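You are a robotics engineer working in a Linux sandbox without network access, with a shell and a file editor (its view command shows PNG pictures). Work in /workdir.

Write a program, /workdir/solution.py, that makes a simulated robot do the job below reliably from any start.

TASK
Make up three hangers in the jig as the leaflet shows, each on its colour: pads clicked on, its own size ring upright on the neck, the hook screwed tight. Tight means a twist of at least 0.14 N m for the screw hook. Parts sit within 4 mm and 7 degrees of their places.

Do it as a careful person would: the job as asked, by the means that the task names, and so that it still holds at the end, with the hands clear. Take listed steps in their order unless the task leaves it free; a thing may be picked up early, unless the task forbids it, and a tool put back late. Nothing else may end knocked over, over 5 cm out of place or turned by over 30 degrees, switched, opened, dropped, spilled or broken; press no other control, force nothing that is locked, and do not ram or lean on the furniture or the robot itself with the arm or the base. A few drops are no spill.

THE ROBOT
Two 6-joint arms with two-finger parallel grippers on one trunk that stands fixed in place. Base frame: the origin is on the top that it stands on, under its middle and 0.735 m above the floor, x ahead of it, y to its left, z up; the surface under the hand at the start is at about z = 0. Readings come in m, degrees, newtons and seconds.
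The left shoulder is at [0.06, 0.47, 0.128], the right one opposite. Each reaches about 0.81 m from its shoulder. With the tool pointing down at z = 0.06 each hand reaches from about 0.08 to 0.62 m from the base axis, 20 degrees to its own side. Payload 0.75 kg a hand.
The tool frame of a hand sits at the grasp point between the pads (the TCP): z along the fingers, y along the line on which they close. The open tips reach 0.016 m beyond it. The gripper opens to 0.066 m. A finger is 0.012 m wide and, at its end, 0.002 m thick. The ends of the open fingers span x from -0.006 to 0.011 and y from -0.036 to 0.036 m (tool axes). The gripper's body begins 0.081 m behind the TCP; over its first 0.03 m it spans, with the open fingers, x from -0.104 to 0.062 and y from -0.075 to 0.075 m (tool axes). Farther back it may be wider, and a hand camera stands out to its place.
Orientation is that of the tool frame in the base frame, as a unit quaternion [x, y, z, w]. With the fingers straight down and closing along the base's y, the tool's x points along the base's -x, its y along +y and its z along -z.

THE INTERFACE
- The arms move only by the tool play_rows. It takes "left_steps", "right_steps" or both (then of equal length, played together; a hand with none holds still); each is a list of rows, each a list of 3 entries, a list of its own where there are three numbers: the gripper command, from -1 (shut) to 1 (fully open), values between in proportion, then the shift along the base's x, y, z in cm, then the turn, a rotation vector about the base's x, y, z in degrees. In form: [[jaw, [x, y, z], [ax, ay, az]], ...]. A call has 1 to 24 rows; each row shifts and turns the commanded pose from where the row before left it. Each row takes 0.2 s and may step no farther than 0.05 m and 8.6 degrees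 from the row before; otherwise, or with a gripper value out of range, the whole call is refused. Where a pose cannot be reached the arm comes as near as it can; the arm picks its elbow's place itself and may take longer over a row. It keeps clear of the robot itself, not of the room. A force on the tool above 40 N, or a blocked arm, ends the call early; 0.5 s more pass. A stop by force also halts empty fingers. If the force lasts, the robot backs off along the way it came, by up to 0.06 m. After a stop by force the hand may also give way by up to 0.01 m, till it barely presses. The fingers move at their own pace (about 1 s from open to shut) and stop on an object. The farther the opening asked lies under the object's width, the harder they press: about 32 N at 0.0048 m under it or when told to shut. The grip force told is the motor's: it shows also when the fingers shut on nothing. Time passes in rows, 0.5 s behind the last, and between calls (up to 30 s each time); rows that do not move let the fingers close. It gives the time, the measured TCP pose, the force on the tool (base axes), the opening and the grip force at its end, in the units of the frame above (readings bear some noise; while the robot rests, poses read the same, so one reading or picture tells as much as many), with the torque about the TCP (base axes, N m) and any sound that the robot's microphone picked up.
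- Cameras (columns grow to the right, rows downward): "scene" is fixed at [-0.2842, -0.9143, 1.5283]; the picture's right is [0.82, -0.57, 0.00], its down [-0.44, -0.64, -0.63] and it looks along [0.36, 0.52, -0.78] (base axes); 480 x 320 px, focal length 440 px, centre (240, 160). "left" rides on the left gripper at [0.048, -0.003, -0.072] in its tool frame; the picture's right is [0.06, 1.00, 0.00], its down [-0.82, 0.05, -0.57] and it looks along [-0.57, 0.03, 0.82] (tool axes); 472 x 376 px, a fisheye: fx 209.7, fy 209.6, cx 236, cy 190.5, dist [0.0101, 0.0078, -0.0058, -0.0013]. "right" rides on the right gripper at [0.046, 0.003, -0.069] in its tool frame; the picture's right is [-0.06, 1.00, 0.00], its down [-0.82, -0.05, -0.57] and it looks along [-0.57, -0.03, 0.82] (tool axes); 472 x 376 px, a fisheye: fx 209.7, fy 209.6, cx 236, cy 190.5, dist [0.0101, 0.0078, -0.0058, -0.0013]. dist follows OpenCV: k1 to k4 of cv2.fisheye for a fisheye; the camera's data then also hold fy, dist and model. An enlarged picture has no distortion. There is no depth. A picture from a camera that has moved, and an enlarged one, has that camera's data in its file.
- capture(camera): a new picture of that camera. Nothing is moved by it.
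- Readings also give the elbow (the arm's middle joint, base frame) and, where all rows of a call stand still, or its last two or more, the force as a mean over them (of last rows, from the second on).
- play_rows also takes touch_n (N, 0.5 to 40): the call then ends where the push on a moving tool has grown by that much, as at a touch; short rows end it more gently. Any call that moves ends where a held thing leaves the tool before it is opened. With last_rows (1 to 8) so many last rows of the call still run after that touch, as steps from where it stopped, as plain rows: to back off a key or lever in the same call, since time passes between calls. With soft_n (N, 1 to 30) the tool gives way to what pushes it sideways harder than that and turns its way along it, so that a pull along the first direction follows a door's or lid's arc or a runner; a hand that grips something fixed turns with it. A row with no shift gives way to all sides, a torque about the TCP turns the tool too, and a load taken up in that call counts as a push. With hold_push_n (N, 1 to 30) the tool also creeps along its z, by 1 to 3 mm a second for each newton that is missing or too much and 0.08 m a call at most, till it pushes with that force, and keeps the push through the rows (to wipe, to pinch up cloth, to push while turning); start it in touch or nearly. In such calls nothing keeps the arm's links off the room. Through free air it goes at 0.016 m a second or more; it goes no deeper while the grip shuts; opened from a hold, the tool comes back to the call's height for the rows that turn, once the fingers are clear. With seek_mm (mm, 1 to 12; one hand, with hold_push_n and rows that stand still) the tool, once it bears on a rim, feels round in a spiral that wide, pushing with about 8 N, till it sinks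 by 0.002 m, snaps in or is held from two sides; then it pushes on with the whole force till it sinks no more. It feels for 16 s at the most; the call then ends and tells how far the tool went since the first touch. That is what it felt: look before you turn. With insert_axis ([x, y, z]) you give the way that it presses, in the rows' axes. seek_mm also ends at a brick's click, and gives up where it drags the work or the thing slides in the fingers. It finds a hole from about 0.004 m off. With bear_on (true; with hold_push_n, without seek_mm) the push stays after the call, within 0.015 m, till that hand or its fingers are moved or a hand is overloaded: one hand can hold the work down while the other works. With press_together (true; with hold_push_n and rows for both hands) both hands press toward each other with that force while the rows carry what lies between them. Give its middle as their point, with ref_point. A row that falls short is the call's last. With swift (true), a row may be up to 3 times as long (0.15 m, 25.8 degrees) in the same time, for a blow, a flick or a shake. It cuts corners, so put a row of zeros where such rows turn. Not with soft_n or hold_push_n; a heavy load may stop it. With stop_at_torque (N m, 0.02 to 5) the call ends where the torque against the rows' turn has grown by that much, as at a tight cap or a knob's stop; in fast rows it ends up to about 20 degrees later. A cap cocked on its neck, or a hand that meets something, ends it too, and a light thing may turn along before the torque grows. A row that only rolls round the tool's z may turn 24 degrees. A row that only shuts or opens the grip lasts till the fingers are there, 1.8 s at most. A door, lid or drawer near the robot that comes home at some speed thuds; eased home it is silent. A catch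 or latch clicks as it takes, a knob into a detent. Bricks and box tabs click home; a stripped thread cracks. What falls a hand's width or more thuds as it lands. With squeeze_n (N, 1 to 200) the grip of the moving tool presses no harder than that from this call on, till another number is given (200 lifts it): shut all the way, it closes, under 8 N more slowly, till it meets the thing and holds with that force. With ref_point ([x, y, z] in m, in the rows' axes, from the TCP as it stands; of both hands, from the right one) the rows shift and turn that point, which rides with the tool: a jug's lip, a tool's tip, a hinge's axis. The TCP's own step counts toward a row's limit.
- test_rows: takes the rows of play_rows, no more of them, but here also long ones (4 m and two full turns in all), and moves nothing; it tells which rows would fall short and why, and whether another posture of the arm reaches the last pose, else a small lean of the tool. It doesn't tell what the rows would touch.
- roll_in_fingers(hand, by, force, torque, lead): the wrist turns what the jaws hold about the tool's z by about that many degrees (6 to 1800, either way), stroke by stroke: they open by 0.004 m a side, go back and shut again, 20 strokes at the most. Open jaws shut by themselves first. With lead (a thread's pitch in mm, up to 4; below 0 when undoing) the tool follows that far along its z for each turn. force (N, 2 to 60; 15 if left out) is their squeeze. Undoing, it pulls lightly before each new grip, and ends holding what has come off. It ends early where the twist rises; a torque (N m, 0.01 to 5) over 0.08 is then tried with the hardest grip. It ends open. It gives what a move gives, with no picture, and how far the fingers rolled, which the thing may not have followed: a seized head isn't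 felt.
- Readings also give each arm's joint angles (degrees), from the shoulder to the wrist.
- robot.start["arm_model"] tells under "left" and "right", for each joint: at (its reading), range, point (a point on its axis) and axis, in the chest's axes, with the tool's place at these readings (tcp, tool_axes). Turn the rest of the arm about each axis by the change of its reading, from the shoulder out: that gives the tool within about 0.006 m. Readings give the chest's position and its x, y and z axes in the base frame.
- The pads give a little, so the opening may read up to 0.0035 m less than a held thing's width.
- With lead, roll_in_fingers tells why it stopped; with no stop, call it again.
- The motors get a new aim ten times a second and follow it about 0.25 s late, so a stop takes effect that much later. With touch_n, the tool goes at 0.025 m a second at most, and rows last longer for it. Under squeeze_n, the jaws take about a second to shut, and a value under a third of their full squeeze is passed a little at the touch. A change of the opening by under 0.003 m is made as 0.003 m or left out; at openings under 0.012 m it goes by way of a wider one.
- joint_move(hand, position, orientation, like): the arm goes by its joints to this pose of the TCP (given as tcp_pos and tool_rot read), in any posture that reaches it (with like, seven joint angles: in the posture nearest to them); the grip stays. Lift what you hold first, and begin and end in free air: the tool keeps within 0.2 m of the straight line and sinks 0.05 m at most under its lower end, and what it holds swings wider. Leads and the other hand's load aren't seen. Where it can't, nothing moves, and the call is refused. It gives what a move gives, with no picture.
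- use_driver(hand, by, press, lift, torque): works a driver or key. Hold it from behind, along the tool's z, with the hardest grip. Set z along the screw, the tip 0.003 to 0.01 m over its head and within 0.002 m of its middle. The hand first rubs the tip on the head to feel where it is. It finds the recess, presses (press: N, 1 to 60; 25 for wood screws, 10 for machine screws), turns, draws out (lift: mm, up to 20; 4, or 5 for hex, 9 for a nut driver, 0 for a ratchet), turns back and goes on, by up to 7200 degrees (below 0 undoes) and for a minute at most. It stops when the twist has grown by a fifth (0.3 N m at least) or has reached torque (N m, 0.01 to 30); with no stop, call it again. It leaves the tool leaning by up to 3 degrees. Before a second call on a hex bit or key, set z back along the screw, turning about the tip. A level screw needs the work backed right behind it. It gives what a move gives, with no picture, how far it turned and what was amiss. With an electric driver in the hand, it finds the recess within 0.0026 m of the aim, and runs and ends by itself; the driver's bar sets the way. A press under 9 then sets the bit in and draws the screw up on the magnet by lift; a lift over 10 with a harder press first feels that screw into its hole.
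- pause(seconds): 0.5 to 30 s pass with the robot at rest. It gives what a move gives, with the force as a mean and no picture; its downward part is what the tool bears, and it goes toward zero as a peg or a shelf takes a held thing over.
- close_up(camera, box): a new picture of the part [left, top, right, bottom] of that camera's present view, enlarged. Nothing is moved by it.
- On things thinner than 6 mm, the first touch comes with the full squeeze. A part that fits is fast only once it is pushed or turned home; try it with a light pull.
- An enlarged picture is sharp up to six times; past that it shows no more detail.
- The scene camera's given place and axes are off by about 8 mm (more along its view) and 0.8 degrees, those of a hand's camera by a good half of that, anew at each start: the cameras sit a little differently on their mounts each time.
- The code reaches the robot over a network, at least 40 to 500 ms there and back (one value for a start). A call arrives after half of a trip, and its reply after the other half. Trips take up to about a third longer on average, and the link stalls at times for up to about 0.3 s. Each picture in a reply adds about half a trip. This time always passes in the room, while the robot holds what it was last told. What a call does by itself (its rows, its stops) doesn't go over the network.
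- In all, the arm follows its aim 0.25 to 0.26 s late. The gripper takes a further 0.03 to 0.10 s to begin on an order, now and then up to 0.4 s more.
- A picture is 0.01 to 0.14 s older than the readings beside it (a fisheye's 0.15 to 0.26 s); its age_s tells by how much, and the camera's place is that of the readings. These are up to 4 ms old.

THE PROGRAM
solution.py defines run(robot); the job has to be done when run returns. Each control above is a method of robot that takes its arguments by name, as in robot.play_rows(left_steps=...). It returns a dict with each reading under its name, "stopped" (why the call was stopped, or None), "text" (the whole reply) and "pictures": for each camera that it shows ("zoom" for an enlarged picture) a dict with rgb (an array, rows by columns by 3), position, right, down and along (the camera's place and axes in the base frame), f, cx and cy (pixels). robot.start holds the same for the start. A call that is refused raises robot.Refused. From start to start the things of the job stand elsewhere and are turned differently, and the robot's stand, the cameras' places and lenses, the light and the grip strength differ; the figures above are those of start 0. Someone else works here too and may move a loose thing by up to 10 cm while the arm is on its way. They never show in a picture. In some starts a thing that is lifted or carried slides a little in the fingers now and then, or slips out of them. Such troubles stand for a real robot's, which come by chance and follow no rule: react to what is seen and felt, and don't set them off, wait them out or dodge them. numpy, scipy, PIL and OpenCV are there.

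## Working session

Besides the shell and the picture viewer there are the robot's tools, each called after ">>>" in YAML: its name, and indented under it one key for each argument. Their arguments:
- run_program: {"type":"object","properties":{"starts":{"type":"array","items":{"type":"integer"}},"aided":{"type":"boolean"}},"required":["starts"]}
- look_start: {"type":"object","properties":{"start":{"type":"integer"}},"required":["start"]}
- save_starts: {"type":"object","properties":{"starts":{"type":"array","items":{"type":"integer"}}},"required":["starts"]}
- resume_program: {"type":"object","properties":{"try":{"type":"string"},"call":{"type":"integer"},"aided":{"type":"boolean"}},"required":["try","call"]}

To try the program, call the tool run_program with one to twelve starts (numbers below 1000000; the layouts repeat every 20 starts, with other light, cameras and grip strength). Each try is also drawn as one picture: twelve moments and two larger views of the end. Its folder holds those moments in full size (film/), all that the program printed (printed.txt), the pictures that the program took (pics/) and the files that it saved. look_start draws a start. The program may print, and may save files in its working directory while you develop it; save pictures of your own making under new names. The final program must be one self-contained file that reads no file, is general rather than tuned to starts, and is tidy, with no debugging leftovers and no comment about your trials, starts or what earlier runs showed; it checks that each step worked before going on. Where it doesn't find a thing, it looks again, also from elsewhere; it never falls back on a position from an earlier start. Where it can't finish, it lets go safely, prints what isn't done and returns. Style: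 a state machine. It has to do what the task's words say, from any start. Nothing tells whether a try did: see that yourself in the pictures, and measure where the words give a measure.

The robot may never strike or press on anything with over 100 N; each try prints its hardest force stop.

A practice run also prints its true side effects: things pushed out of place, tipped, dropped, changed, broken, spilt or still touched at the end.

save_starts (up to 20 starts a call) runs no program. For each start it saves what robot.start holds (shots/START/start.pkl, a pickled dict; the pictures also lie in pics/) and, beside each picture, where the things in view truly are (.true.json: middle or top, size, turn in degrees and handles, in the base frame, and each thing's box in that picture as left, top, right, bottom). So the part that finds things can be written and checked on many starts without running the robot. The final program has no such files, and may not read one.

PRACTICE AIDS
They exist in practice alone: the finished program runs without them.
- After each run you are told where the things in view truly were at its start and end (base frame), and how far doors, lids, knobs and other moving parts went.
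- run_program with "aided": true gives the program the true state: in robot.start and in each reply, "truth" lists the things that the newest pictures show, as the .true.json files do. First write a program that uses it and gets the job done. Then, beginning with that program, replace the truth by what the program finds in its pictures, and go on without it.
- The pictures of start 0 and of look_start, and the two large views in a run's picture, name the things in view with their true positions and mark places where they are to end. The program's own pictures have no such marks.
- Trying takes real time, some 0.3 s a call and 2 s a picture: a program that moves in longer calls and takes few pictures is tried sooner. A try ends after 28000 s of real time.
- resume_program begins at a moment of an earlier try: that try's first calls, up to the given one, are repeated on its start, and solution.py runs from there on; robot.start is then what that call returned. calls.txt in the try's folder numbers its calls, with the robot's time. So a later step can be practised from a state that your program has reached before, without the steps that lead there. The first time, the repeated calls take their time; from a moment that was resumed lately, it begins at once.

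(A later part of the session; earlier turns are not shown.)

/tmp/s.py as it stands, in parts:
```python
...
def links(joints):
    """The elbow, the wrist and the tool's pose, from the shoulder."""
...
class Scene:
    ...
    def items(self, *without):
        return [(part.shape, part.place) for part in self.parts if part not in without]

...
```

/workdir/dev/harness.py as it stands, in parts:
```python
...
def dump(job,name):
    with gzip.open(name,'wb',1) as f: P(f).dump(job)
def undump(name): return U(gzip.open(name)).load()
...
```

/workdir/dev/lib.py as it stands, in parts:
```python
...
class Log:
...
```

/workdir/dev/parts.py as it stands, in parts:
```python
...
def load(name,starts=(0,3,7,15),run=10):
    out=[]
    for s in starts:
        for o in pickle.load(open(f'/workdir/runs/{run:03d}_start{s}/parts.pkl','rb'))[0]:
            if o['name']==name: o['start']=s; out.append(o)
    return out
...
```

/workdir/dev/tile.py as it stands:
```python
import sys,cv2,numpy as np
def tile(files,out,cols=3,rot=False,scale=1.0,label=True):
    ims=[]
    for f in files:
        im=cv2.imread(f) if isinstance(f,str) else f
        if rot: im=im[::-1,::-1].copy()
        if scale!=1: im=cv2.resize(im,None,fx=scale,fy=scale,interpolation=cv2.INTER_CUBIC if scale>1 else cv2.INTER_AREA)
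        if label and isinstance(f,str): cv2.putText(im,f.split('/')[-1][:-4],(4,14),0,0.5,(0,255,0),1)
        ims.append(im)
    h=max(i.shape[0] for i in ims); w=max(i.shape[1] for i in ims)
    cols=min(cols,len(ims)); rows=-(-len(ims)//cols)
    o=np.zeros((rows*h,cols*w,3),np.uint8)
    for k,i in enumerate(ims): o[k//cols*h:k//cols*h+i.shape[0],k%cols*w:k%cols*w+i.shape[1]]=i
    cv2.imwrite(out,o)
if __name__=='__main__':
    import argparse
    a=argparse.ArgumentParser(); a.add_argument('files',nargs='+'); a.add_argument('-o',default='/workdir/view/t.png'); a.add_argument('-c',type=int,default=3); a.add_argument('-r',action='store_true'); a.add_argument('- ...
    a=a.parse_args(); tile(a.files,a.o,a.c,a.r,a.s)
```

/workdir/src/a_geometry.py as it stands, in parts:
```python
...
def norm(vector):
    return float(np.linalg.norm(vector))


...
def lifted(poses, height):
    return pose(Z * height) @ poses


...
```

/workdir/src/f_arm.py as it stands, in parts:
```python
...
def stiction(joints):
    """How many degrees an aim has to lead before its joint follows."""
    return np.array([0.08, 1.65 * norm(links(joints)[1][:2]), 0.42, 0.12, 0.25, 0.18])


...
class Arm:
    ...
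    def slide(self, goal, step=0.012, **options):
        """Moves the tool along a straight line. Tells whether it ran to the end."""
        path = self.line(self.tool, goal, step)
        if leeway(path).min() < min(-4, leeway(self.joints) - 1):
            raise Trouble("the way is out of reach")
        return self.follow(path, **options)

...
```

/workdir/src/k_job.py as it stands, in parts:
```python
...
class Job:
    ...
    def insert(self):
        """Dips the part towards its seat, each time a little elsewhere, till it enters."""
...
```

View /workdir/view/t.png

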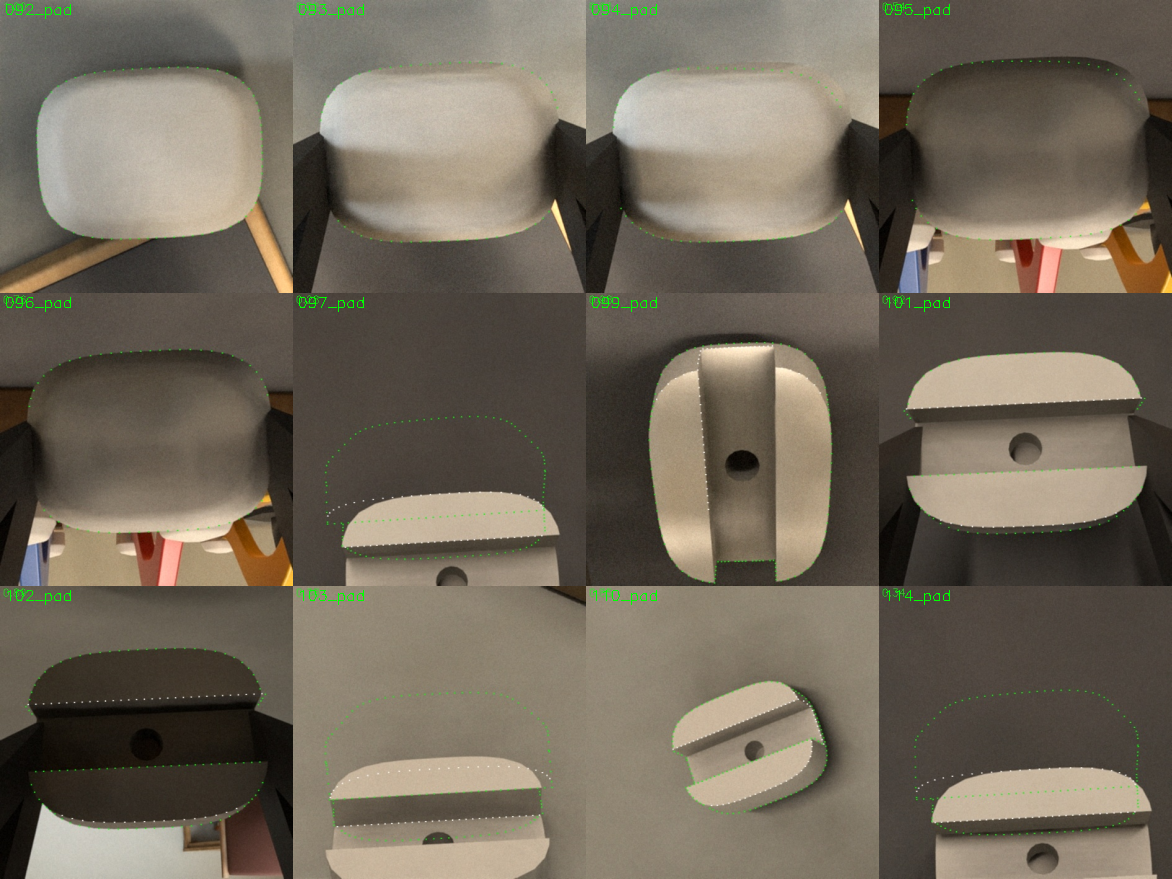

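```bash
cd /workdir; sed -n 373,458p runs/036_start50/trace.txt | cut -c1-100 | grep -v follow | awk 'NR<26 || NR>52'; grep -B12 -A8 "TROUBLE the ring" runs/036_start43/trace.txt runs/036_start55/trace.txt -h | cut -c1-110
```

```text
  > ring of the red hanger right cost 3.8 final from [ -58. -312.   18.] lean 45 cpu 0
545 t811 approach
    v147 ring ok 0.80/228 at [ -56.4 -311.    18.9] tilt 1 moved 2.3/2
548 t818 grasp
    v148 ring ok 0.86/168 at [ -57.  -308.4   56.4] tilt 1 moved 1.9/1
554 t826 carry
555 t832 insert
    v149 ring ok 0.86/164 at [ -2.    1.9 142.2] tilt 1 moved 0.0/0
    peck [ 0.3  2.1 16.1] [-0.1, -0.3, 5.3] 0.0251
    v151 ring ok 0.90/165 at [ -1.7   1.3 141.8] tilt 2 moved 0.3/1
    peck [-0.1  3.2 16.4] [0.1, 0.4, 6.6] 0.0251
    v153 ring ok 0.91/162 at [ -2.7   1.3 142.7] tilt 2 moved 0.6/2
    peck [ 1.3  3.8 16.6] [0.0, 3.0, 9.7] 0.0243
    v155 ring ok 0.91/128 at [ -0.4   2.4 140.4] tilt 1 moved 1.3/1
    peck [ 2.8  3.1 17. ] [0.1, 3.4, 10.0] 0.0243
    v157 ring ok 0.91/127 at [  0.1   0.5 142.9] tilt 0 moved 0.2/0
    peck [ 0.3  1.9 16.3] [0.7, 1.1, 7.7] 0.0243
    v159 ring ok 0.87/128 at [ -2.3   1.6 141. ] tilt 0 moved 0.3/1
    peck [-0.3  3.1 16.8] [0.9, 2.5, 8.5] 0.0243
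    v161 ring ok 0.88/127 at [ -2.5  -0.7 140.8] tilt 0 moved 0.5/0
    peck [ 2.5  1.2 16.6] [-0.8, -1.4, 7.3] 0.0243
    v163 ring ok 0.88/128 at [ -2.5   0.4 140.5] tilt 0 moved 0.0/0
    peck [ 1.2  0.8 16.4] [0.5, 2.2, 7.7] 0.0242
    v165 ring ok 0.91/129 at [ -0.1   0.6 139.9] tilt 1 moved 0.1/0
    peck [ 1.7  2.7 16.8] [-0.5, 2.2, 9.3] 0.0242
    v195 ring ok 0.91/94 at [ -4.    1.6 139.6] tilt 0 moved 0.0/0
    peck [-1.8  0.8 16.6] [-0.9, 1.8, 8.3] 0.0242
  TROUBLE the ring does not enter
insert: the ring does not enter
674 t962 recover
674 t962 unload
675 t964 carry
677 t971 put_down
    v197 ring ok 0.91/116 at [ -90.8 -329.2   54. ] tilt 90 moved 0.1/0
682 t977 choose
    v162 ring ok 0.95/187 at [ -17.  -232.2   55.6] tilt 0 moved 1.7/3
562 t796 carry
563 t802 insert
    v163 ring ok 0.77/189 at [-80.1   1.7 141. ] tilt 0 moved 0.5/0
    v164 follow False [-79.    0.3  31. ] lean 0.2 0.72
    peck [-0.   1.3  9.8] [0.8, 1.1, 2.4] 0.0257
    v165 ring ok 0.70/156 at [-79.3   1.4 120. ] tilt 4 moved 1.2/5
    v166 ring ok 0.72/157 at [-79.3   1.4 120. ] tilt 4 moved 1.2/5
    peck [-1.1  0.9  9.5] [0.8, 1.1, 2.4] 0.0257
571 t811 check
    v167 follow True [-79.5  -0.5  31. ] lean 0.4 0.79
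    v168 ring ok 0.73/146 at [-79.   -0.4 110.3] tilt 8 moved 0.9/8
  TROUBLE the ring of the yellow hanger is off by 0.9 mm and 8 degrees
check: the ring of the yellow hanger is off by 0.9 mm and 8 degrees
573 t811 recover
574 t814 choose
  > ring of the yellow hanger right cost 0.6 final from [-79.  -0. 110.] lean 7 cpu 0
574 t814 approach
    v169 ring ok 0.62/213 at [-78.8   0.7 109.8] tilt 1 moved 2.1/8
578 t819 grasp
    v170 ring ok 0.69/181 at [-78.6   0.4 144.3] tilt 0 moved 0.8/1
--
459 t599 grasp
    v118 ring ok 0.94/175 at [141.7 -52.9  52.9] tilt 0 moved 0.6/1
465 t606 carry
467 t617 insert
    v119 ring ok 0.80/183 at [ -0.6   0.5 138.1] tilt 2 moved 1.3/2
    v120 follow True [ 0.9 -0.1 30.9] lean 0.3 0.76
    peck [-0.3  0.3  8.8] [1.0, 1.6, 2.3] 0.0242
    v121 ring ok 0.75/165 at [ -0.6  -0.2 117.7] tilt 6 moved 2.4/6
    peck [-1.7 -0.7  7.2] [1.0, 1.6, 2.3] 0.0242
475 t624 check
    v122 follow True [ 0.1 -0.1 31. ] lean 0.3 0.82
    v123 ring ok 0.94/143 at [ -0.6   0.3 110. ] tilt 10 moved 2.3/10
  TROUBLE the ring of the red hanger is off by 2.3 mm and 10 degrees
check: the ring of the red hanger is off by 2.3 mm and 10 degrees
477 t624 recover
478 t626 choose
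  > ring of the red hanger right cost 1.4 final from [ -1.   0. 110.] lean 20 cpu 0
478 t626 approach
    v124 ring ok 0.73/208 at [  1.3   1.2 110.5] tilt 0 moved 3.4/10
483 t633 grasp
    v125 ring ok 0.86/170 at [  0.4   1.5 144.8] tilt 0 moved 0.6/1
```

```bash
cd /workdir; f=""; for n in 149 150 163 164 ; do f="$f $(ls runs/036_start50/v/${n}_*)"; done; for n in 163 164 168; do f="$f $(ls runs/036_start43/v/${n}_*)"; done; f="$f $(ls runs/036_start55/v/123_*)"; python3 dev/tile.py $f -c 4 -s 0.66; grep -c "follow False" runs/036_*/trace.txt | tr '\n' ' '; sed -n 378,400p runs/036_start50/trace.txt | grep "follow\|bear"
cat > dev/t55.py <<'E'
import numpy as np,glob,collections
np.set_printoptions(suppress=True,precision=2,linewidth=200)
G=collections.defaultdict(list)
for f in glob.glob('/workdir/runs/036_*/slides.txt'):
    for l in open(f):
        p=l.split(); G[p[2],p[3]].append(list(map(float,p[4:])))
for k,v in sorted(G.items()):
    v=np.array(v); r=v[:,6:8]/np.linalg.norm(v[:,6:8],axis=1)[:,None]
    e=np.column_stack([(v[:,3:5]*r).sum(1),v[:,4]*r[:,0]-v[:,3]*r[:,1],v[:,5]])
    if len(v)>15: print(k,len(v),'dz %.0f'%np.median(v[:,2]),'rad/tan/z med',np.median(e,0),'sd',e.std(0),'q',np.median(v[:,9:15],0))
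E
python3 dev/t55.py
```

```text
runs/036_start41/trace.txt:18 runs/036_start42/trace.txt:7 runs/036_start43/trace.txt:18 runs/036_start44/trace.txt:0 runs/036_start45/trace.txt:1 runs/036_start46/trace.txt:2 runs/036_start49/trace.txt:4 runs/036_start50/trace.txt:2 runs/036_start55/trace.txt:3 runs/036_start57/trace.txt:8     v150 follow True [ 0.5  0.4 31.1] lean 0.0 0.94
    v152 follow True [ 0.   0.2 30.8] lean 0.6 0.88
    v154 follow True [ 0.1  0.  30.8] lean 0.4 0.93
    v156 follow True [ 0.2  0.3 30.7] lean 0.5 0.94
    v158 follow True [ 0.3  0.3 30.9] lean 0.1 0.90
    v160 follow True [ 0.4  0.2 30.8] lean 0.4 0.93
    v162 follow True [ 0.4  0.3 30.8] lean 0.4 0.96
('grasp', '3') 398 dz -14 rad/tan/z med [0.92 0.08 0.11] sd [0.85 1.26 0.89] q [ 0.01  0.   -0.07  0.01 -0.22 -0.03]
('grasp', '9') 199 dz 35 rad/tan/z med [ 0.38 -0.02 -0.32] sd [0.84 0.73 1.02] q [-0.    0.09 -0.09 -0.01 -0.03 -0.05]
('insert', '13') 418 dz -16 rad/tan/z med [ 2.05 -0.23  7.25] sd [1.35 1.29 3.27] q [-0.02 -0.25 -0.49 -0.07  0.1  -0.11]
('insert', '16') 279 dz 16 rad/tan/z med [ 0.24  0.47 -1.38] sd [1.04 1.34 1.48] q [ 0.04  0.17 -0.12  0.06  0.02 -0.07]
('insert', '23') 32 dz -7 rad/tan/z med [-0.07 -0.15 -0.46] sd [0.56 0.64 0.89] q [-0.02  0.01  0.05 -0.   -0.03  0.01]
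('insert', '9') 430 dz -7 rad/tan/z med [ 0.56  0.22 -0.56] sd [1.07 1.24 1.78] q [-0.    0.09 -0.16  0.09 -0.04 -0.05]
('let_go', '4') 200 dz 34 rad/tan/z med [ 0.11  0.17 -0.63] sd [0.81 0.8  1.22] q [ 0.01  0.1  -0.06  0.02  0.02 -0.01]
('press', '17') 57 dz -25 rad/tan/z med [ 0.64 -0.1   0.07] sd [0.72 0.56 0.91] q [ 0.   -0.01 -0.03 -0.02 -0.17 -0.02]
('press', '27') 57 dz 44 rad/tan/z med [ 0.21  0.13 -0.09] sd [0.76 0.82 1.23] q [-0.   -0.07  0.12 -0.01 -0.17 -0.04]
('put_down', '4') 47 dz -18 rad/tan/z med [ 0.72  0.04 -0.12] sd [0.97 0.97 1.  ] q [ 0.01  0.06 -0.04  0.01 -0.19 -0.05]
('put_down', '5') 47 dz -13 rad/tan/z med [1.42 0.02 1.42] sd [0.93 0.86 1.04] q [ 0.02 -0.11 -0.17  0.03 -0.01 -0.04]
('screw', '20') 314 dz -24 rad/tan/z med [ 0.26  0.06 -0.46] sd [1.28 1.32 2.14] q [ 0.01  0.05 -0.02 -0.05 -0.06  0.03]
('screw', '29') 314 dz 25 rad/tan/z med [-0.19 -0.02 -0.84] sd [1.19 0.49 2.37] q [-0.01 -0.01  0.16  0.   -0.11  0.05]
```

View /workdir/view/t.png

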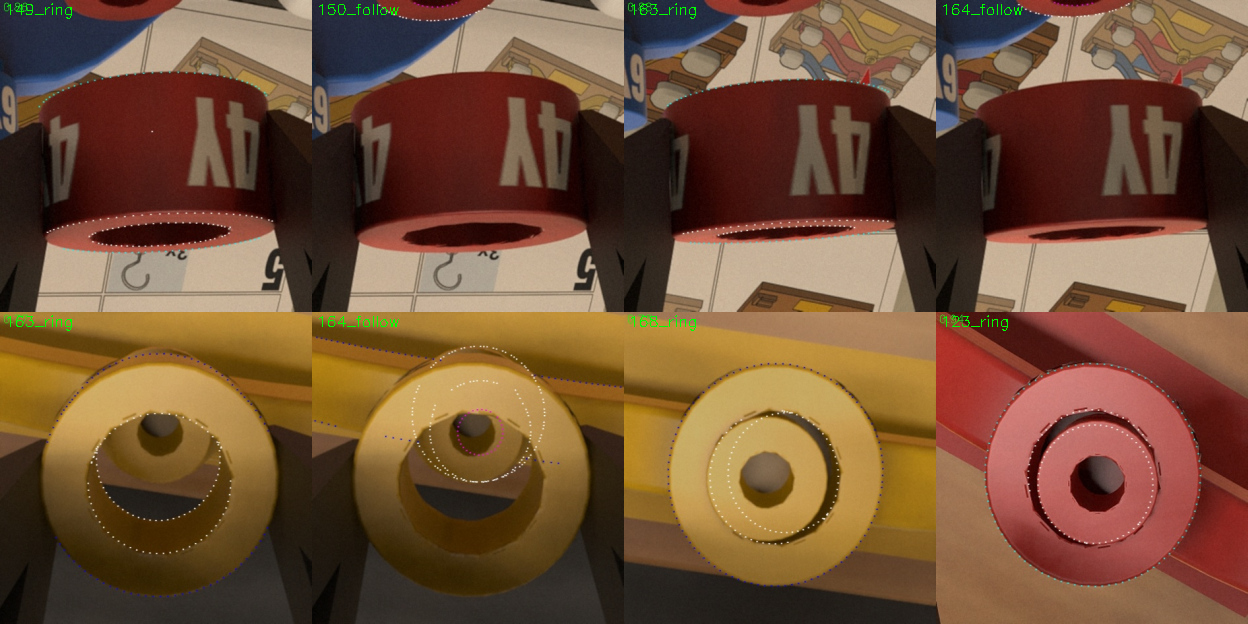

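```bash
cd /workdir; cat > dev/t56.py <<'E'
import numpy as np,glob,collections
np.set_printoptions(suppress=True,precision=2,linewidth=200)
P=[];A=[]
for f in sorted(glob.glob('/workdir/runs/036_*/slides.txt')):
    L=[l.split() for l in open(f)]
    for a,b in zip(L,L[1:]):
        if a[2:4]==b[2:4]==['grasp','3']: P.append([list(map(float,a[4:])),list(map(float,b[4:]))])
    for a in L:
        if a[2:4] in(['insert','9'],['press','17'],['put_down','4'],['screw','20']): A.append([int(f.split('start')[1][:2])*2+(a[1]=='left'),a[2]=='insert',*map(float,a[4:])])
P=np.array(P); A=np.array(A)
for j in range(6):
    e1,e2,d1,d2=P[:,0,9+j],P[:,1,9+j],P[:,0,21+j],P[:,1,21+j]
    m=(np.abs(d1)>.3)&(np.abs(d2)>.3)&(d1*d2>0); s=np.sign(d2)
    mad=lambda x:1.48*np.median(np.abs(x-np.median(x)))
    if m.sum()>5: print(j+1,m.sum(),'over1 %.2f over2 %.2f'%(np.median((e1*s)[m]),np.median((e2*s)[m])),'sd1 %.2f sd2 %.2f sd(diff) %.2f'%(mad(e1[m]),mad(e2[m]),mad((e2-e1)[m])),'corr %.2f'%np.corrcoef(e1[m],e2[m])[0,1])
print('by size of the move, insert only')
I=A[A[:,1]==1]
for j in range(6):
    e,d=I[:,11+j],I[:,23+j]; row=''
    for lo,hi in((-99,-1.5),(-1.5,-.5),(-.5,-.15),(-.15,.15),(.15,.5),(.5,1.5),(1.5,99)):
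        m=(d>lo)&(d<=hi); row+=' | %3d %5.2f±%.2f'%(m.sum(),np.median(e[m]) if m.any() else 0,e[m].std() if m.any() else 0)
    print(j+1,row)
E
python3 dev/t56.py; ls dev | tr '\n' ' '
```

```text
1 86 over1 -0.07 over2 -0.09 sd1 0.16 sd2 0.16 sd(diff) 0.12 corr 0.61
2 180 over1 -0.00 over2 0.01 sd1 0.22 sd2 0.19 sd(diff) 0.16 corr 0.63
3 167 over1 -0.05 over2 -0.06 sd1 0.24 sd2 0.21 sd(diff) 0.19 corr 0.64
4 77 over1 -0.24 over2 -0.19 sd1 0.36 sd2 0.31 sd(diff) 0.16 corr 0.81
5 190 over1 0.19 over2 0.23 sd1 0.27 sd2 0.26 sd(diff) 0.16 corr 0.72
6 45 over1 -0.17 over2 -0.09 sd1 0.35 sd2 0.25 sd(diff) 0.23 corr 0.65
by size of the move, insert only
1  |   1 -0.16±0.00 |  25  0.12±0.16 | 102  0.08±0.12 | 191  0.01±0.08 |  86 -0.11±0.10 |  24 -0.13±0.13 |   1 -0.05±0.00
2  |   7  0.47±0.21 |  35  0.41±0.23 |  55  0.20±0.13 |  91  0.03±0.17 | 101  0.09±0.22 | 123  0.00±0.23 |  18 -0.16±0.13
3  |   3  0.03±0.06 |  11 -0.24±0.60 |  10 -0.03±0.27 |  18 -0.16±0.36 |  30  0.06±0.40 | 171 -0.06±0.36 | 187 -0.31±0.44
4  |  64  0.46±0.24 | 113  0.29±0.24 |  48  0.16±0.22 |  50  0.02±0.12 |  52 -0.08±0.19 |  69 -0.23±0.25 |  34 -0.18±0.23
5  | 210 -0.02±0.30 | 142 -0.12±0.28 |  28 -0.22±0.24 |  23  0.01±0.23 |  12 -0.17±0.21 |   9  0.13±0.19 |   6  0.01±0.36
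6  |  38 -0.04±0.34 |  73 -0.01±0.26 |  44 -0.07±0.23 |  32  0.01±0.18 |  36 -0.04±0.21 | 104 -0.01±0.26 | 103 -0.24±0.37
__pycache__ an1.py an2.py boot.py build.py bundle.py calls.py cmdtrack.py e40.py ed.py ev.py exp.py fing.pkl grid.py h_plan.py harness.py hookfits.gz kin.pkl kin0.py lib.py m1.py md.py mont.py mounts.pkl padfit.gz pads.gz parts.py pm.py scenes.pkl st.py st2.py stops.py survey.pkl sv.py syn.py t1.py t10.py t11.py t12.py t13.py t14.py t15.py t16.py t17.py t18.py t19.py t2.py t20.py t21.py t22.py t23.py t24.py t25.py t26.py t27.py t28.py t29.py t3.py t30.py t31.py t32.py t33.py t34.py t35.py t36.py t37.py t38.py t39.py t4.py t5.py t50.py t51.py t52.py t53.py t54.py t55.py t56.py t6.py t7.py t8.py t9.py tile.py truth.py tv.py vis.py vs.sh 
```

```bash
cd /workdir; cat > solution.py <<'E'
import sys; sys.path.insert(0,'/workdir/dev')
from harness import *
import harness
def run(robot):
    job=undump('/workdir/runs/036_start50/ck/0555_insert.gz'); job.link.robot=Log(robot); arm=job.arm
    np.set_printoptions(precision=2); rng=np.random.default_rng(0); rec=[]
    home=lifted(arm.tool,.01)
    def play(aims):
        a0,q0=arm.aim.copy(),arm.joints; arm.play(aims); rec.append((a0,q0,np.array(aims),arm.joints)); return arm.joints-q0
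    arm.slide(home)
    for j in range(5):
        f=stiction(arm.joints)[j]
        for s in (1,-1):
            play([arm.aim+JOINT[j]*s*(2*f+.6)]*2)
            print('joint',j+1,s,'steps .1:',np.array([play([arm.aim+JOINT[j]*s*.1])[j] for _ in range(6)]),'wait',np.array([play([arm.aim]*2)[j]]),'.3:',np.array([play([arm.aim+JOINT[j]*s*.3])[j] for _ in range(3)]),'lead %.2f of %.2f'%((arm.aim-arm.neutral)[j],f))
        print('   back .15:',np.array([play([arm.aim+JOINT[j]*.15])[j] for _ in range(int(2*f/.15)+5)]))
        arm.slide(home)
    pickle.dump(rec,open('rec.pkl','wb'))
E
```

```text
(no output)
```

>>> resume_program:
  try: "036_start50"
  call: 555

```text
start 50: the program ran to its end; ended at 998 s after 162 calls; force stops 0; side effects: hanger red ring is still touched; picture: runs/037_start50/film.png
truly, at the start (base frame, m): yellow hanger middle [0.351, 0.39, 0.055], turned 178.0 degrees; yellow size ring middle [0.496, -0.308, 0.019], turned -71.0 degrees; red hanger middle [0.356, 0.515, 0.051], turned 156.0 degrees; red size ring middle [0.313, -0.221, 0.019], turned 145.0 degrees; blue hanger middle [0.37, 0.305, 0.055], turned 0.0 degrees; blue size ring middle [0.362, -0.252, 0.019], turned 89.0 degrees; screw hook middle [0.193, -0.219, 0.013], turned -118.0 degrees; shoulder pad middle [0.221, -0.347, 0.017], turned -24.0 degrees; shoulder pad middle [0.21, 0.055, 0.022], turned 8.0 degrees; screw hook middle [0.352, -0.335, 0.013], turned 6.0 degrees; shoulder pad middle [0.521, 0.006, 0.022], turned -71.0 degrees; shoulder pad middle [0.209, -0.038, 0.022], turned -144.0 degrees; screw hook middle [0.296, -0.128, 0.018], turned -51.0 degrees; shoulder pad middle [0.468, -0.103, 0.022], turned -163.0 degrees; shoulder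 pad middle [0.241, -0.143, 0.022], turned -87.0 degrees; hanger jig middle [0.37, 0.09, 0.027], turned -90.0 degrees
truly, at the end (base frame, m): yellow hanger middle [0.291, 0.089, 0.075], turned 90.0 degrees; yellow size ring middle [0.496, -0.308, 0.019], turned -71.0 degrees; red hanger middle [0.371, 0.09, 0.075], turned 90.0 degrees; red size ring middle [0.369, 0.092, 0.148], turned -130.0 degrees; blue hanger middle [0.451, 0.091, 0.075], turned 90.0 degrees; blue size ring middle [0.451, 0.091, 0.111], turned -164.0 degrees; screw hook middle [0.193, -0.219, 0.013], turned -118.0 degrees; shoulder pad middle [0.41, -0.142, 0.022], turned -176.0 degrees; shoulder pad middle [0.451, 0.205, 0.059], turned 90.0 degrees; screw hook middle [0.352, -0.335, 0.013], turned 6.0 degrees; shoulder pad middle [0.371, 0.204, 0.059], turned 90.0 degrees; shoulder pad middle [0.291, 0.203, 0.059], turned 90.0 degrees; screw hook middle [0.296, -0.126, 0.018], turned -48.0 degrees; shoulder pad middle [0.371, -0.024, 0.059], turned -90.0 degrees; shoulder pad middle [0.451, -0.023, 0.059], turned 90.0 degrees; hanger jig middle [0.371, 0.09, 0.027], turned -90.0 degrees
joint 1 1 steps .1: [0.02 0.1  0.04 0.16 0.05 0.25] wait [0.02] .3: [0.21 0.3  0.38] lead -0.13 of 0.08
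joint 1 -1 steps .1: [-0.01 -0.17 -0.03 -0.11 -0.03 -0.13] wait [-0.02] .3: [-0.32 -0.4  -0.11] lead -0.47 of 0.08
   back .15: [-0.04 -0.01  0.07  0.21  0.15  0.16]
joint 2 1 steps .1: [0.03 0.   0.03 0.05 0.01 0.03] wait [0.] .3: [ 0.11 -0.02  0.3 ] lead 1.90 of 0.86
joint 2 -1 steps .1: [-0.01 -0.05 -0.01 -0.04 -0.01 -0.03] wait [-0.01] .3: [-0.03 -0.01 -0.16] lead -1.42 of 0.86
   back .15: [-0.09 -0.03 -0.04 -0.02 -0.01 -0.02  0.01 -0.   -0.02 -0.    0.04  0.01 -0.03  0.24  0.04  0.05]
joint 3 1 steps .1: [0.26 0.28 0.24 0.09 0.03 0.09] wait [0.01] .3: [0.21 0.41 0.67] lead 0.56 of 0.42
joint 3 -1 steps .1: [-0.2  -0.24 -0.48 -0.09 -0.02 -0.03] wait [-0.05] .3: [-0.09 -0.44 -0.19] lead 0.27 of 0.42
   back .15: [-0.    0.    0.37 -0.01 -0.01 -0.    0.03  0.38  0.13  0.37]
joint 4 1 steps .1: [0.   0.07 0.93 0.01 0.01 0.37] wait [0.01] .3: [-0.01  0.2   0.11] lead 0.30 of 0.12
joint 4 -1 steps .1: [-0.11  0.01 -0.4   0.   -0.01  0.  ] wait [0.] .3: [-0.39 -0.12 -0.87] lead 0.06 of 0.12
   back .15: [ 0.28  0.   -0.   -0.    0.59  0.02]
joint 5 1 steps .1: [ 0.52  0.04 -0.06  0.19  0.    0.01] wait [0.] .3: [0.04 0.07 0.51] lead -0.10 of 0.25
joint 5 -1 steps .1: [ 0.03  0.    0.02 -0.75 -0.07 -0.09] wait [0.02] .3: [-0.02 -0.43 -0.  ] lead -0.98 of 0.25
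   back .15: [ 0.   -0.2   0.02  0.01  0.46  0.31  0.02  0.  ]
```

```bash
cd /workdir; cat runs/037_start50/printed.txt
```

```text
joint 1 1 steps .1: [0.02 0.1  0.04 0.16 0.05 0.25] wait [0.02] .3: [0.21 0.3  0.38] lead -0.13 of 0.08
joint 1 -1 steps .1: [-0.01 -0.17 -0.03 -0.11 -0.03 -0.13] wait [-0.02] .3: [-0.32 -0.4  -0.11] lead -0.47 of 0.08
   back .15: [-0.04 -0.01  0.07  0.21  0.15  0.16]
joint 2 1 steps .1: [0.03 0.   0.03 0.05 0.01 0.03] wait [0.] .3: [ 0.11 -0.02  0.3 ] lead 1.90 of 0.86
joint 2 -1 steps .1: [-0.01 -0.05 -0.01 -0.04 -0.01 -0.03] wait [-0.01] .3: [-0.03 -0.01 -0.16] lead -1.42 of 0.86
   back .15: [-0.09 -0.03 -0.04 -0.02 -0.01 -0.02  0.01 -0.   -0.02 -0.    0.04  0.01 -0.03  0.24  0.04  0.05]
joint 3 1 steps .1: [0.26 0.28 0.24 0.09 0.03 0.09] wait [0.01] .3: [0.21 0.41 0.67] lead 0.56 of 0.42
joint 3 -1 steps .1: [-0.2  -0.24 -0.48 -0.09 -0.02 -0.03] wait [-0.05] .3: [-0.09 -0.44 -0.19] lead 0.27 of 0.42
   back .15: [-0.    0.    0.37 -0.01 -0.01 -0.    0.03  0.38  0.13  0.37]
joint 4 1 steps .1: [0.   0.07 0.93 0.01 0.01 0.37] wait [0.01] .3: [-0.01  0.2   0.11] lead 0.30 of 0.12
joint 4 -1 steps .1: [-0.11  0.01 -0.4   0.   -0.01  0.  ] wait [0.] .3: [-0.39 -0.12 -0.87] lead 0.06 of 0.12
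   back .15: [ 0.28  0.   -0.   -0.    0.59  0.02]
joint 5 1 steps .1: [ 0.52  0.04 -0.06  0.19  0.    0.01] wait [0.] .3: [0.04 0.07 0.51] lead -0.10 of 0.25
joint 5 -1 steps .1: [ 0.03  0.    0.02 -0.75 -0.07 -0.09] wait [0.02] .3: [-0.02 -0.43 -0.  ] lead -0.98 of 0.25
   back .15: [ 0.   -0.2   0.02  0.01  0.46  0.31  0.02  0.  ]
```

```bash
cd /workdir; cat > dev/t57.py <<'E'
from t50 import *
np.set_printoptions(precision=2)
rec=pickle.load(open('/workdir/runs/037_start50/rec.pkl','rb'))
print(rec[0][1])
for n,(a0,q0,aims,q) in enumerate(rec):
    da=aims[-1]-a0; j=np.argmax(np.abs(da))
    if n in range(29,41) or n in range(67,78) or n in range(97,108) or n in range(125,136):
        print(n,'j%d %.2f'%(j+1,da[j]),'dq',q-q0,'cmd',(links(aims[-1])[2]-links(a0)[2])[:3,3]*1e3,'got',(links(q)[2]-links(q0)[2])[:3,3]*1e3)
E
cd dev; python3 t57.py; grep -n "lead\|tolerance\|deadband" *.py | head
```

```text
[ 69.66  35.27  60.77 -34.49  52.19  47.33]
29 j2 0.10 dq [-0.01  0.03 -0.06  0.02  0.02 -0.09] cmd [ 0.01  0.02 -1.1 ] got [0.14 0.07 0.04]
30 j2 0.10 dq [-0.04  0.    0.01 -0.02 -0.09  0.18] cmd [ 0.01  0.02 -1.1 ] got [0.45 0.03 0.09]
31 j2 0.10 dq [ 0.01  0.03 -0.04 -0.11  0.05 -0.2 ] cmd [ 0.01  0.02 -1.1 ] got [ 0.22 -0.04  0.04]
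32 j2 0.10 dq [-0.01  0.05 -0.09  0.01  0.03 -0.08] cmd [ 0.01  0.02 -1.1 ] got [ 0.17  0.13 -0.04]
33 j2 0.10 dq [-0.    0.01 -0.   -0.01  0.01 -0.01] cmd [ 0.01  0.02 -1.1 ] got [ 0.08 -0.05 -0.11]
34 j2 0.10 dq [-0.    0.03  0.   -0.08 -0.01  0.01] cmd [ 0.01  0.01 -1.1 ] got [ 0.18 -0.03 -0.17]
35 j1 0.00 dq [-0.02  0.   -0.    0.01 -0.01 -0.  ] cmd [0. 0. 0.] got [ 0.16 -0.04 -0.  ]
36 j2 0.30 dq [-0.07  0.11 -0.12 -0.12 -0.1  -0.48] cmd [ 0.01  0.03 -3.3 ] got [ 1.02  0.32 -0.09]
37 j2 0.30 dq [-0.05 -0.02  0.13 -0.21 -0.28  0.37] cmd [ 0.01  0.02 -3.3 ] got [ 0.77  0.09 -0.03]
38 j2 0.30 dq [ 0.    0.3  -0.4  -0.57  0.19  0.12] cmd [ 0.   0.  -3.3] got [1.7  0.42 0.12]
39 j2 -2.31 dq [ 0.08 -0.14  0.01  0.67  0.22  0.47] cmd [-0.16 -0.43 25.42] got [-2.19  0.02  0.16]
40 j2 -0.10 dq [ 0.01 -0.01  0.    0.02  0.02  0.03] cmd [-0.02 -0.04  1.1 ] got [-0.15  0.01 -0.  ]
67 j3 0.10 dq [-0.02 -0.07  0.26 -0.02 -0.03  0.3 ] cmd [-0.1  -0.28 -0.72] got [-0.11 -0.8  -1.  ]
68 j3 0.10 dq [ 0.01 -0.07  0.28 -0.08 -0.17  0.1 ] cmd [-0.1  -0.28 -0.71] got [-0.23 -0.32 -0.84]
69 j3 0.10 dq [-0.   -0.05  0.24 -0.1  -0.13  0.11] cmd [-0.11 -0.28 -0.71] got [-0.04 -0.38 -0.75]
70 j3 0.10 dq [-0.01 -0.03  0.09  0.18 -0.09 -0.51] cmd [-0.11 -0.28 -0.71] got [-0.41  0.03 -0.54]
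71 j3 0.10 dq [ 0.   -0.05  0.03  0.01  0.01 -0.  ] cmd [-0.11 -0.28 -0.71] got [-0.1  -0.11  0.25]
72 j3 0.10 dq [ 0.   -0.02  0.09 -0.01  0.01 -0.  ] cmd [-0.11 -0.29 -0.71] got [-0.09 -0.3  -0.33]
73 j1 0.00 dq [-0.   -0.01  0.01 -0.    0.01 -0.  ] cmd [0. 0. 0.] got [ 0.02 -0.06  0.09]
74 j3 0.30 dq [ 0.02 -0.05  0.21 -0.18 -0.03  0.2 ] cmd [-0.32 -0.86 -2.14] got [-0.03 -0.56 -0.54]
75 j3 0.30 dq [ 0.01 -0.02  0.41  0.01  0.01  0.01] cmd [-0.33 -0.87 -2.13] got [-0.65 -1.23 -2.7 ]
76 j3 0.30 dq [-0.06 -0.04  0.67 -0.02 -0.19  0.2 ] cmd [-0.33 -0.88 -2.13] got [-0.17 -1.83 -3.96]
77 j3 -1.44 dq [ 0.03 -0.   -0.85 -0.11  0.24 -0.01] cmd [ 1.55  4.15 10.25] got [0.91 2.04 5.81]
97 j3 0.15 dq [-0.01 -0.01  0.37 -0.01 -0.02  0.1 ] cmd [-0.16 -0.42 -1.07] got [-0.34 -1.07 -2.51]
98 j4 0.84 dq [ 0.02  0.25 -0.38  0.09  0.05  0.39] cmd [-1.79  0.54 -1.29] got [ 0.08  1.26 -0.26]
99 j4 0.10 dq [-0.01 -0.    0.02  0.   -0.07  0.  ] cmd [-0.21  0.06 -0.15] got [ 0.03  0.14 -0.01]
100 j4 0.10 dq [-0.01  0.01 -0.03  0.07 -0.04 -0.01] cmd [-0.21  0.06 -0.15] got [-0.06  0.23  0.03]
101 j4 0.10 dq [ 0.02  0.02 -0.02  0.93 -0.02 -0.48] cmd [-0.22  0.06 -0.15] got [-2.21  0.8  -1.49]
102 j4 0.10 dq [ 0.    0.03 -0.06  0.01  0.02 -0.  ] cmd [-0.22  0.06 -0.15] got [0.03 0.15 0.12]
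103 j4 0.10 dq [-0.    0.01 -0.01  0.01 -0.11  0.01] cmd [-0.22  0.07 -0.15] got [-0.02  0.36  0.1 ]
104 j4 0.10 dq [-0.02 -0.02 -0.07  0.37  0.25 -0.12] cmd [-0.22  0.07 -0.15] got [-0.45 -0.48 -0.13]
105 j1 0.00 dq [ 0.    0.03 -0.09  0.01  0.07  0.  ] cmd [0. 0. 0.] got [0.07 0.08 0.16]
106 j4 0.30 dq [ 0.    0.03 -0.03 -0.01  0.    0.  ] cmd [-0.65  0.2  -0.45] got [ 0.02  0.13 -0.07]
107 j4 0.30 dq [ 0.    0.06 -0.15  0.2   0.23 -0.01] cmd [-0.65  0.2  -0.44] got [-0.29 -0.1  -0.26]
125 j4 0.15 dq [0.01 0.   0.01 0.02 0.01 0.  ] cmd [-0.32  0.1  -0.23] got [-0.1  -0.   -0.11]
126 j5 1.10 dq [-0.   -0.08  0.07  0.    0.76  0.01] cmd [ 0.19 -3.43 -1.7 ] got [ 0.05 -2.69 -0.76]
127 j5 0.10 dq [ 0.   -0.02  0.02 -0.09  0.52  0.09] cmd [ 0.01 -0.31 -0.15] got [ 0.22 -1.74 -0.53]
128 j5 0.10 dq [-0.01  0.01 -0.07 -0.1   0.04  0.31] cmd [ 0.01 -0.31 -0.15] got [ 0.36 -0.03  0.51]
129 j5 0.10 dq [ 0.   -0.07  0.07 -0.02 -0.06 -0.02] cmd [ 0.01 -0.31 -0.15] got [-0.09 -0.02  0.35]
130 j5 0.10 dq [ 0.   -0.01 -0.02  0.02  0.19  0.02] cmd [ 0.01 -0.31 -0.15] got [-0.01 -0.55 -0.11]
131 j5 0.10 dq [ 0.   -0.01 -0.01 -0.    0.   -0.  ] cmd [ 0.01 -0.31 -0.15] got [0.   0.   0.18]
132 j5 0.10 dq [ 0.02 -0.02  0.1  -0.09  0.01  0.01] cmd [ 0.01 -0.31 -0.15] got [-0.06 -0.29 -0.32]
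133 j1 0.00 dq [-0.   -0.04  0.03  0.01  0.   -0.  ] cmd [0. 0. 0.] got [-0.02 -0.13  0.16]
134 j5 0.30 dq [-0.02 -0.04  0.23 -0.03  0.04  0.06] cmd [ 0.04 -0.94 -0.45] got [ 0.03 -0.95 -1.16]
135 j5 0.30 dq [ 0.02 -0.01  0.35 -0.11  0.07  0.11] cmd [ 0.03 -0.95 -0.44] got [-0.33 -1.22 -2.22]
```

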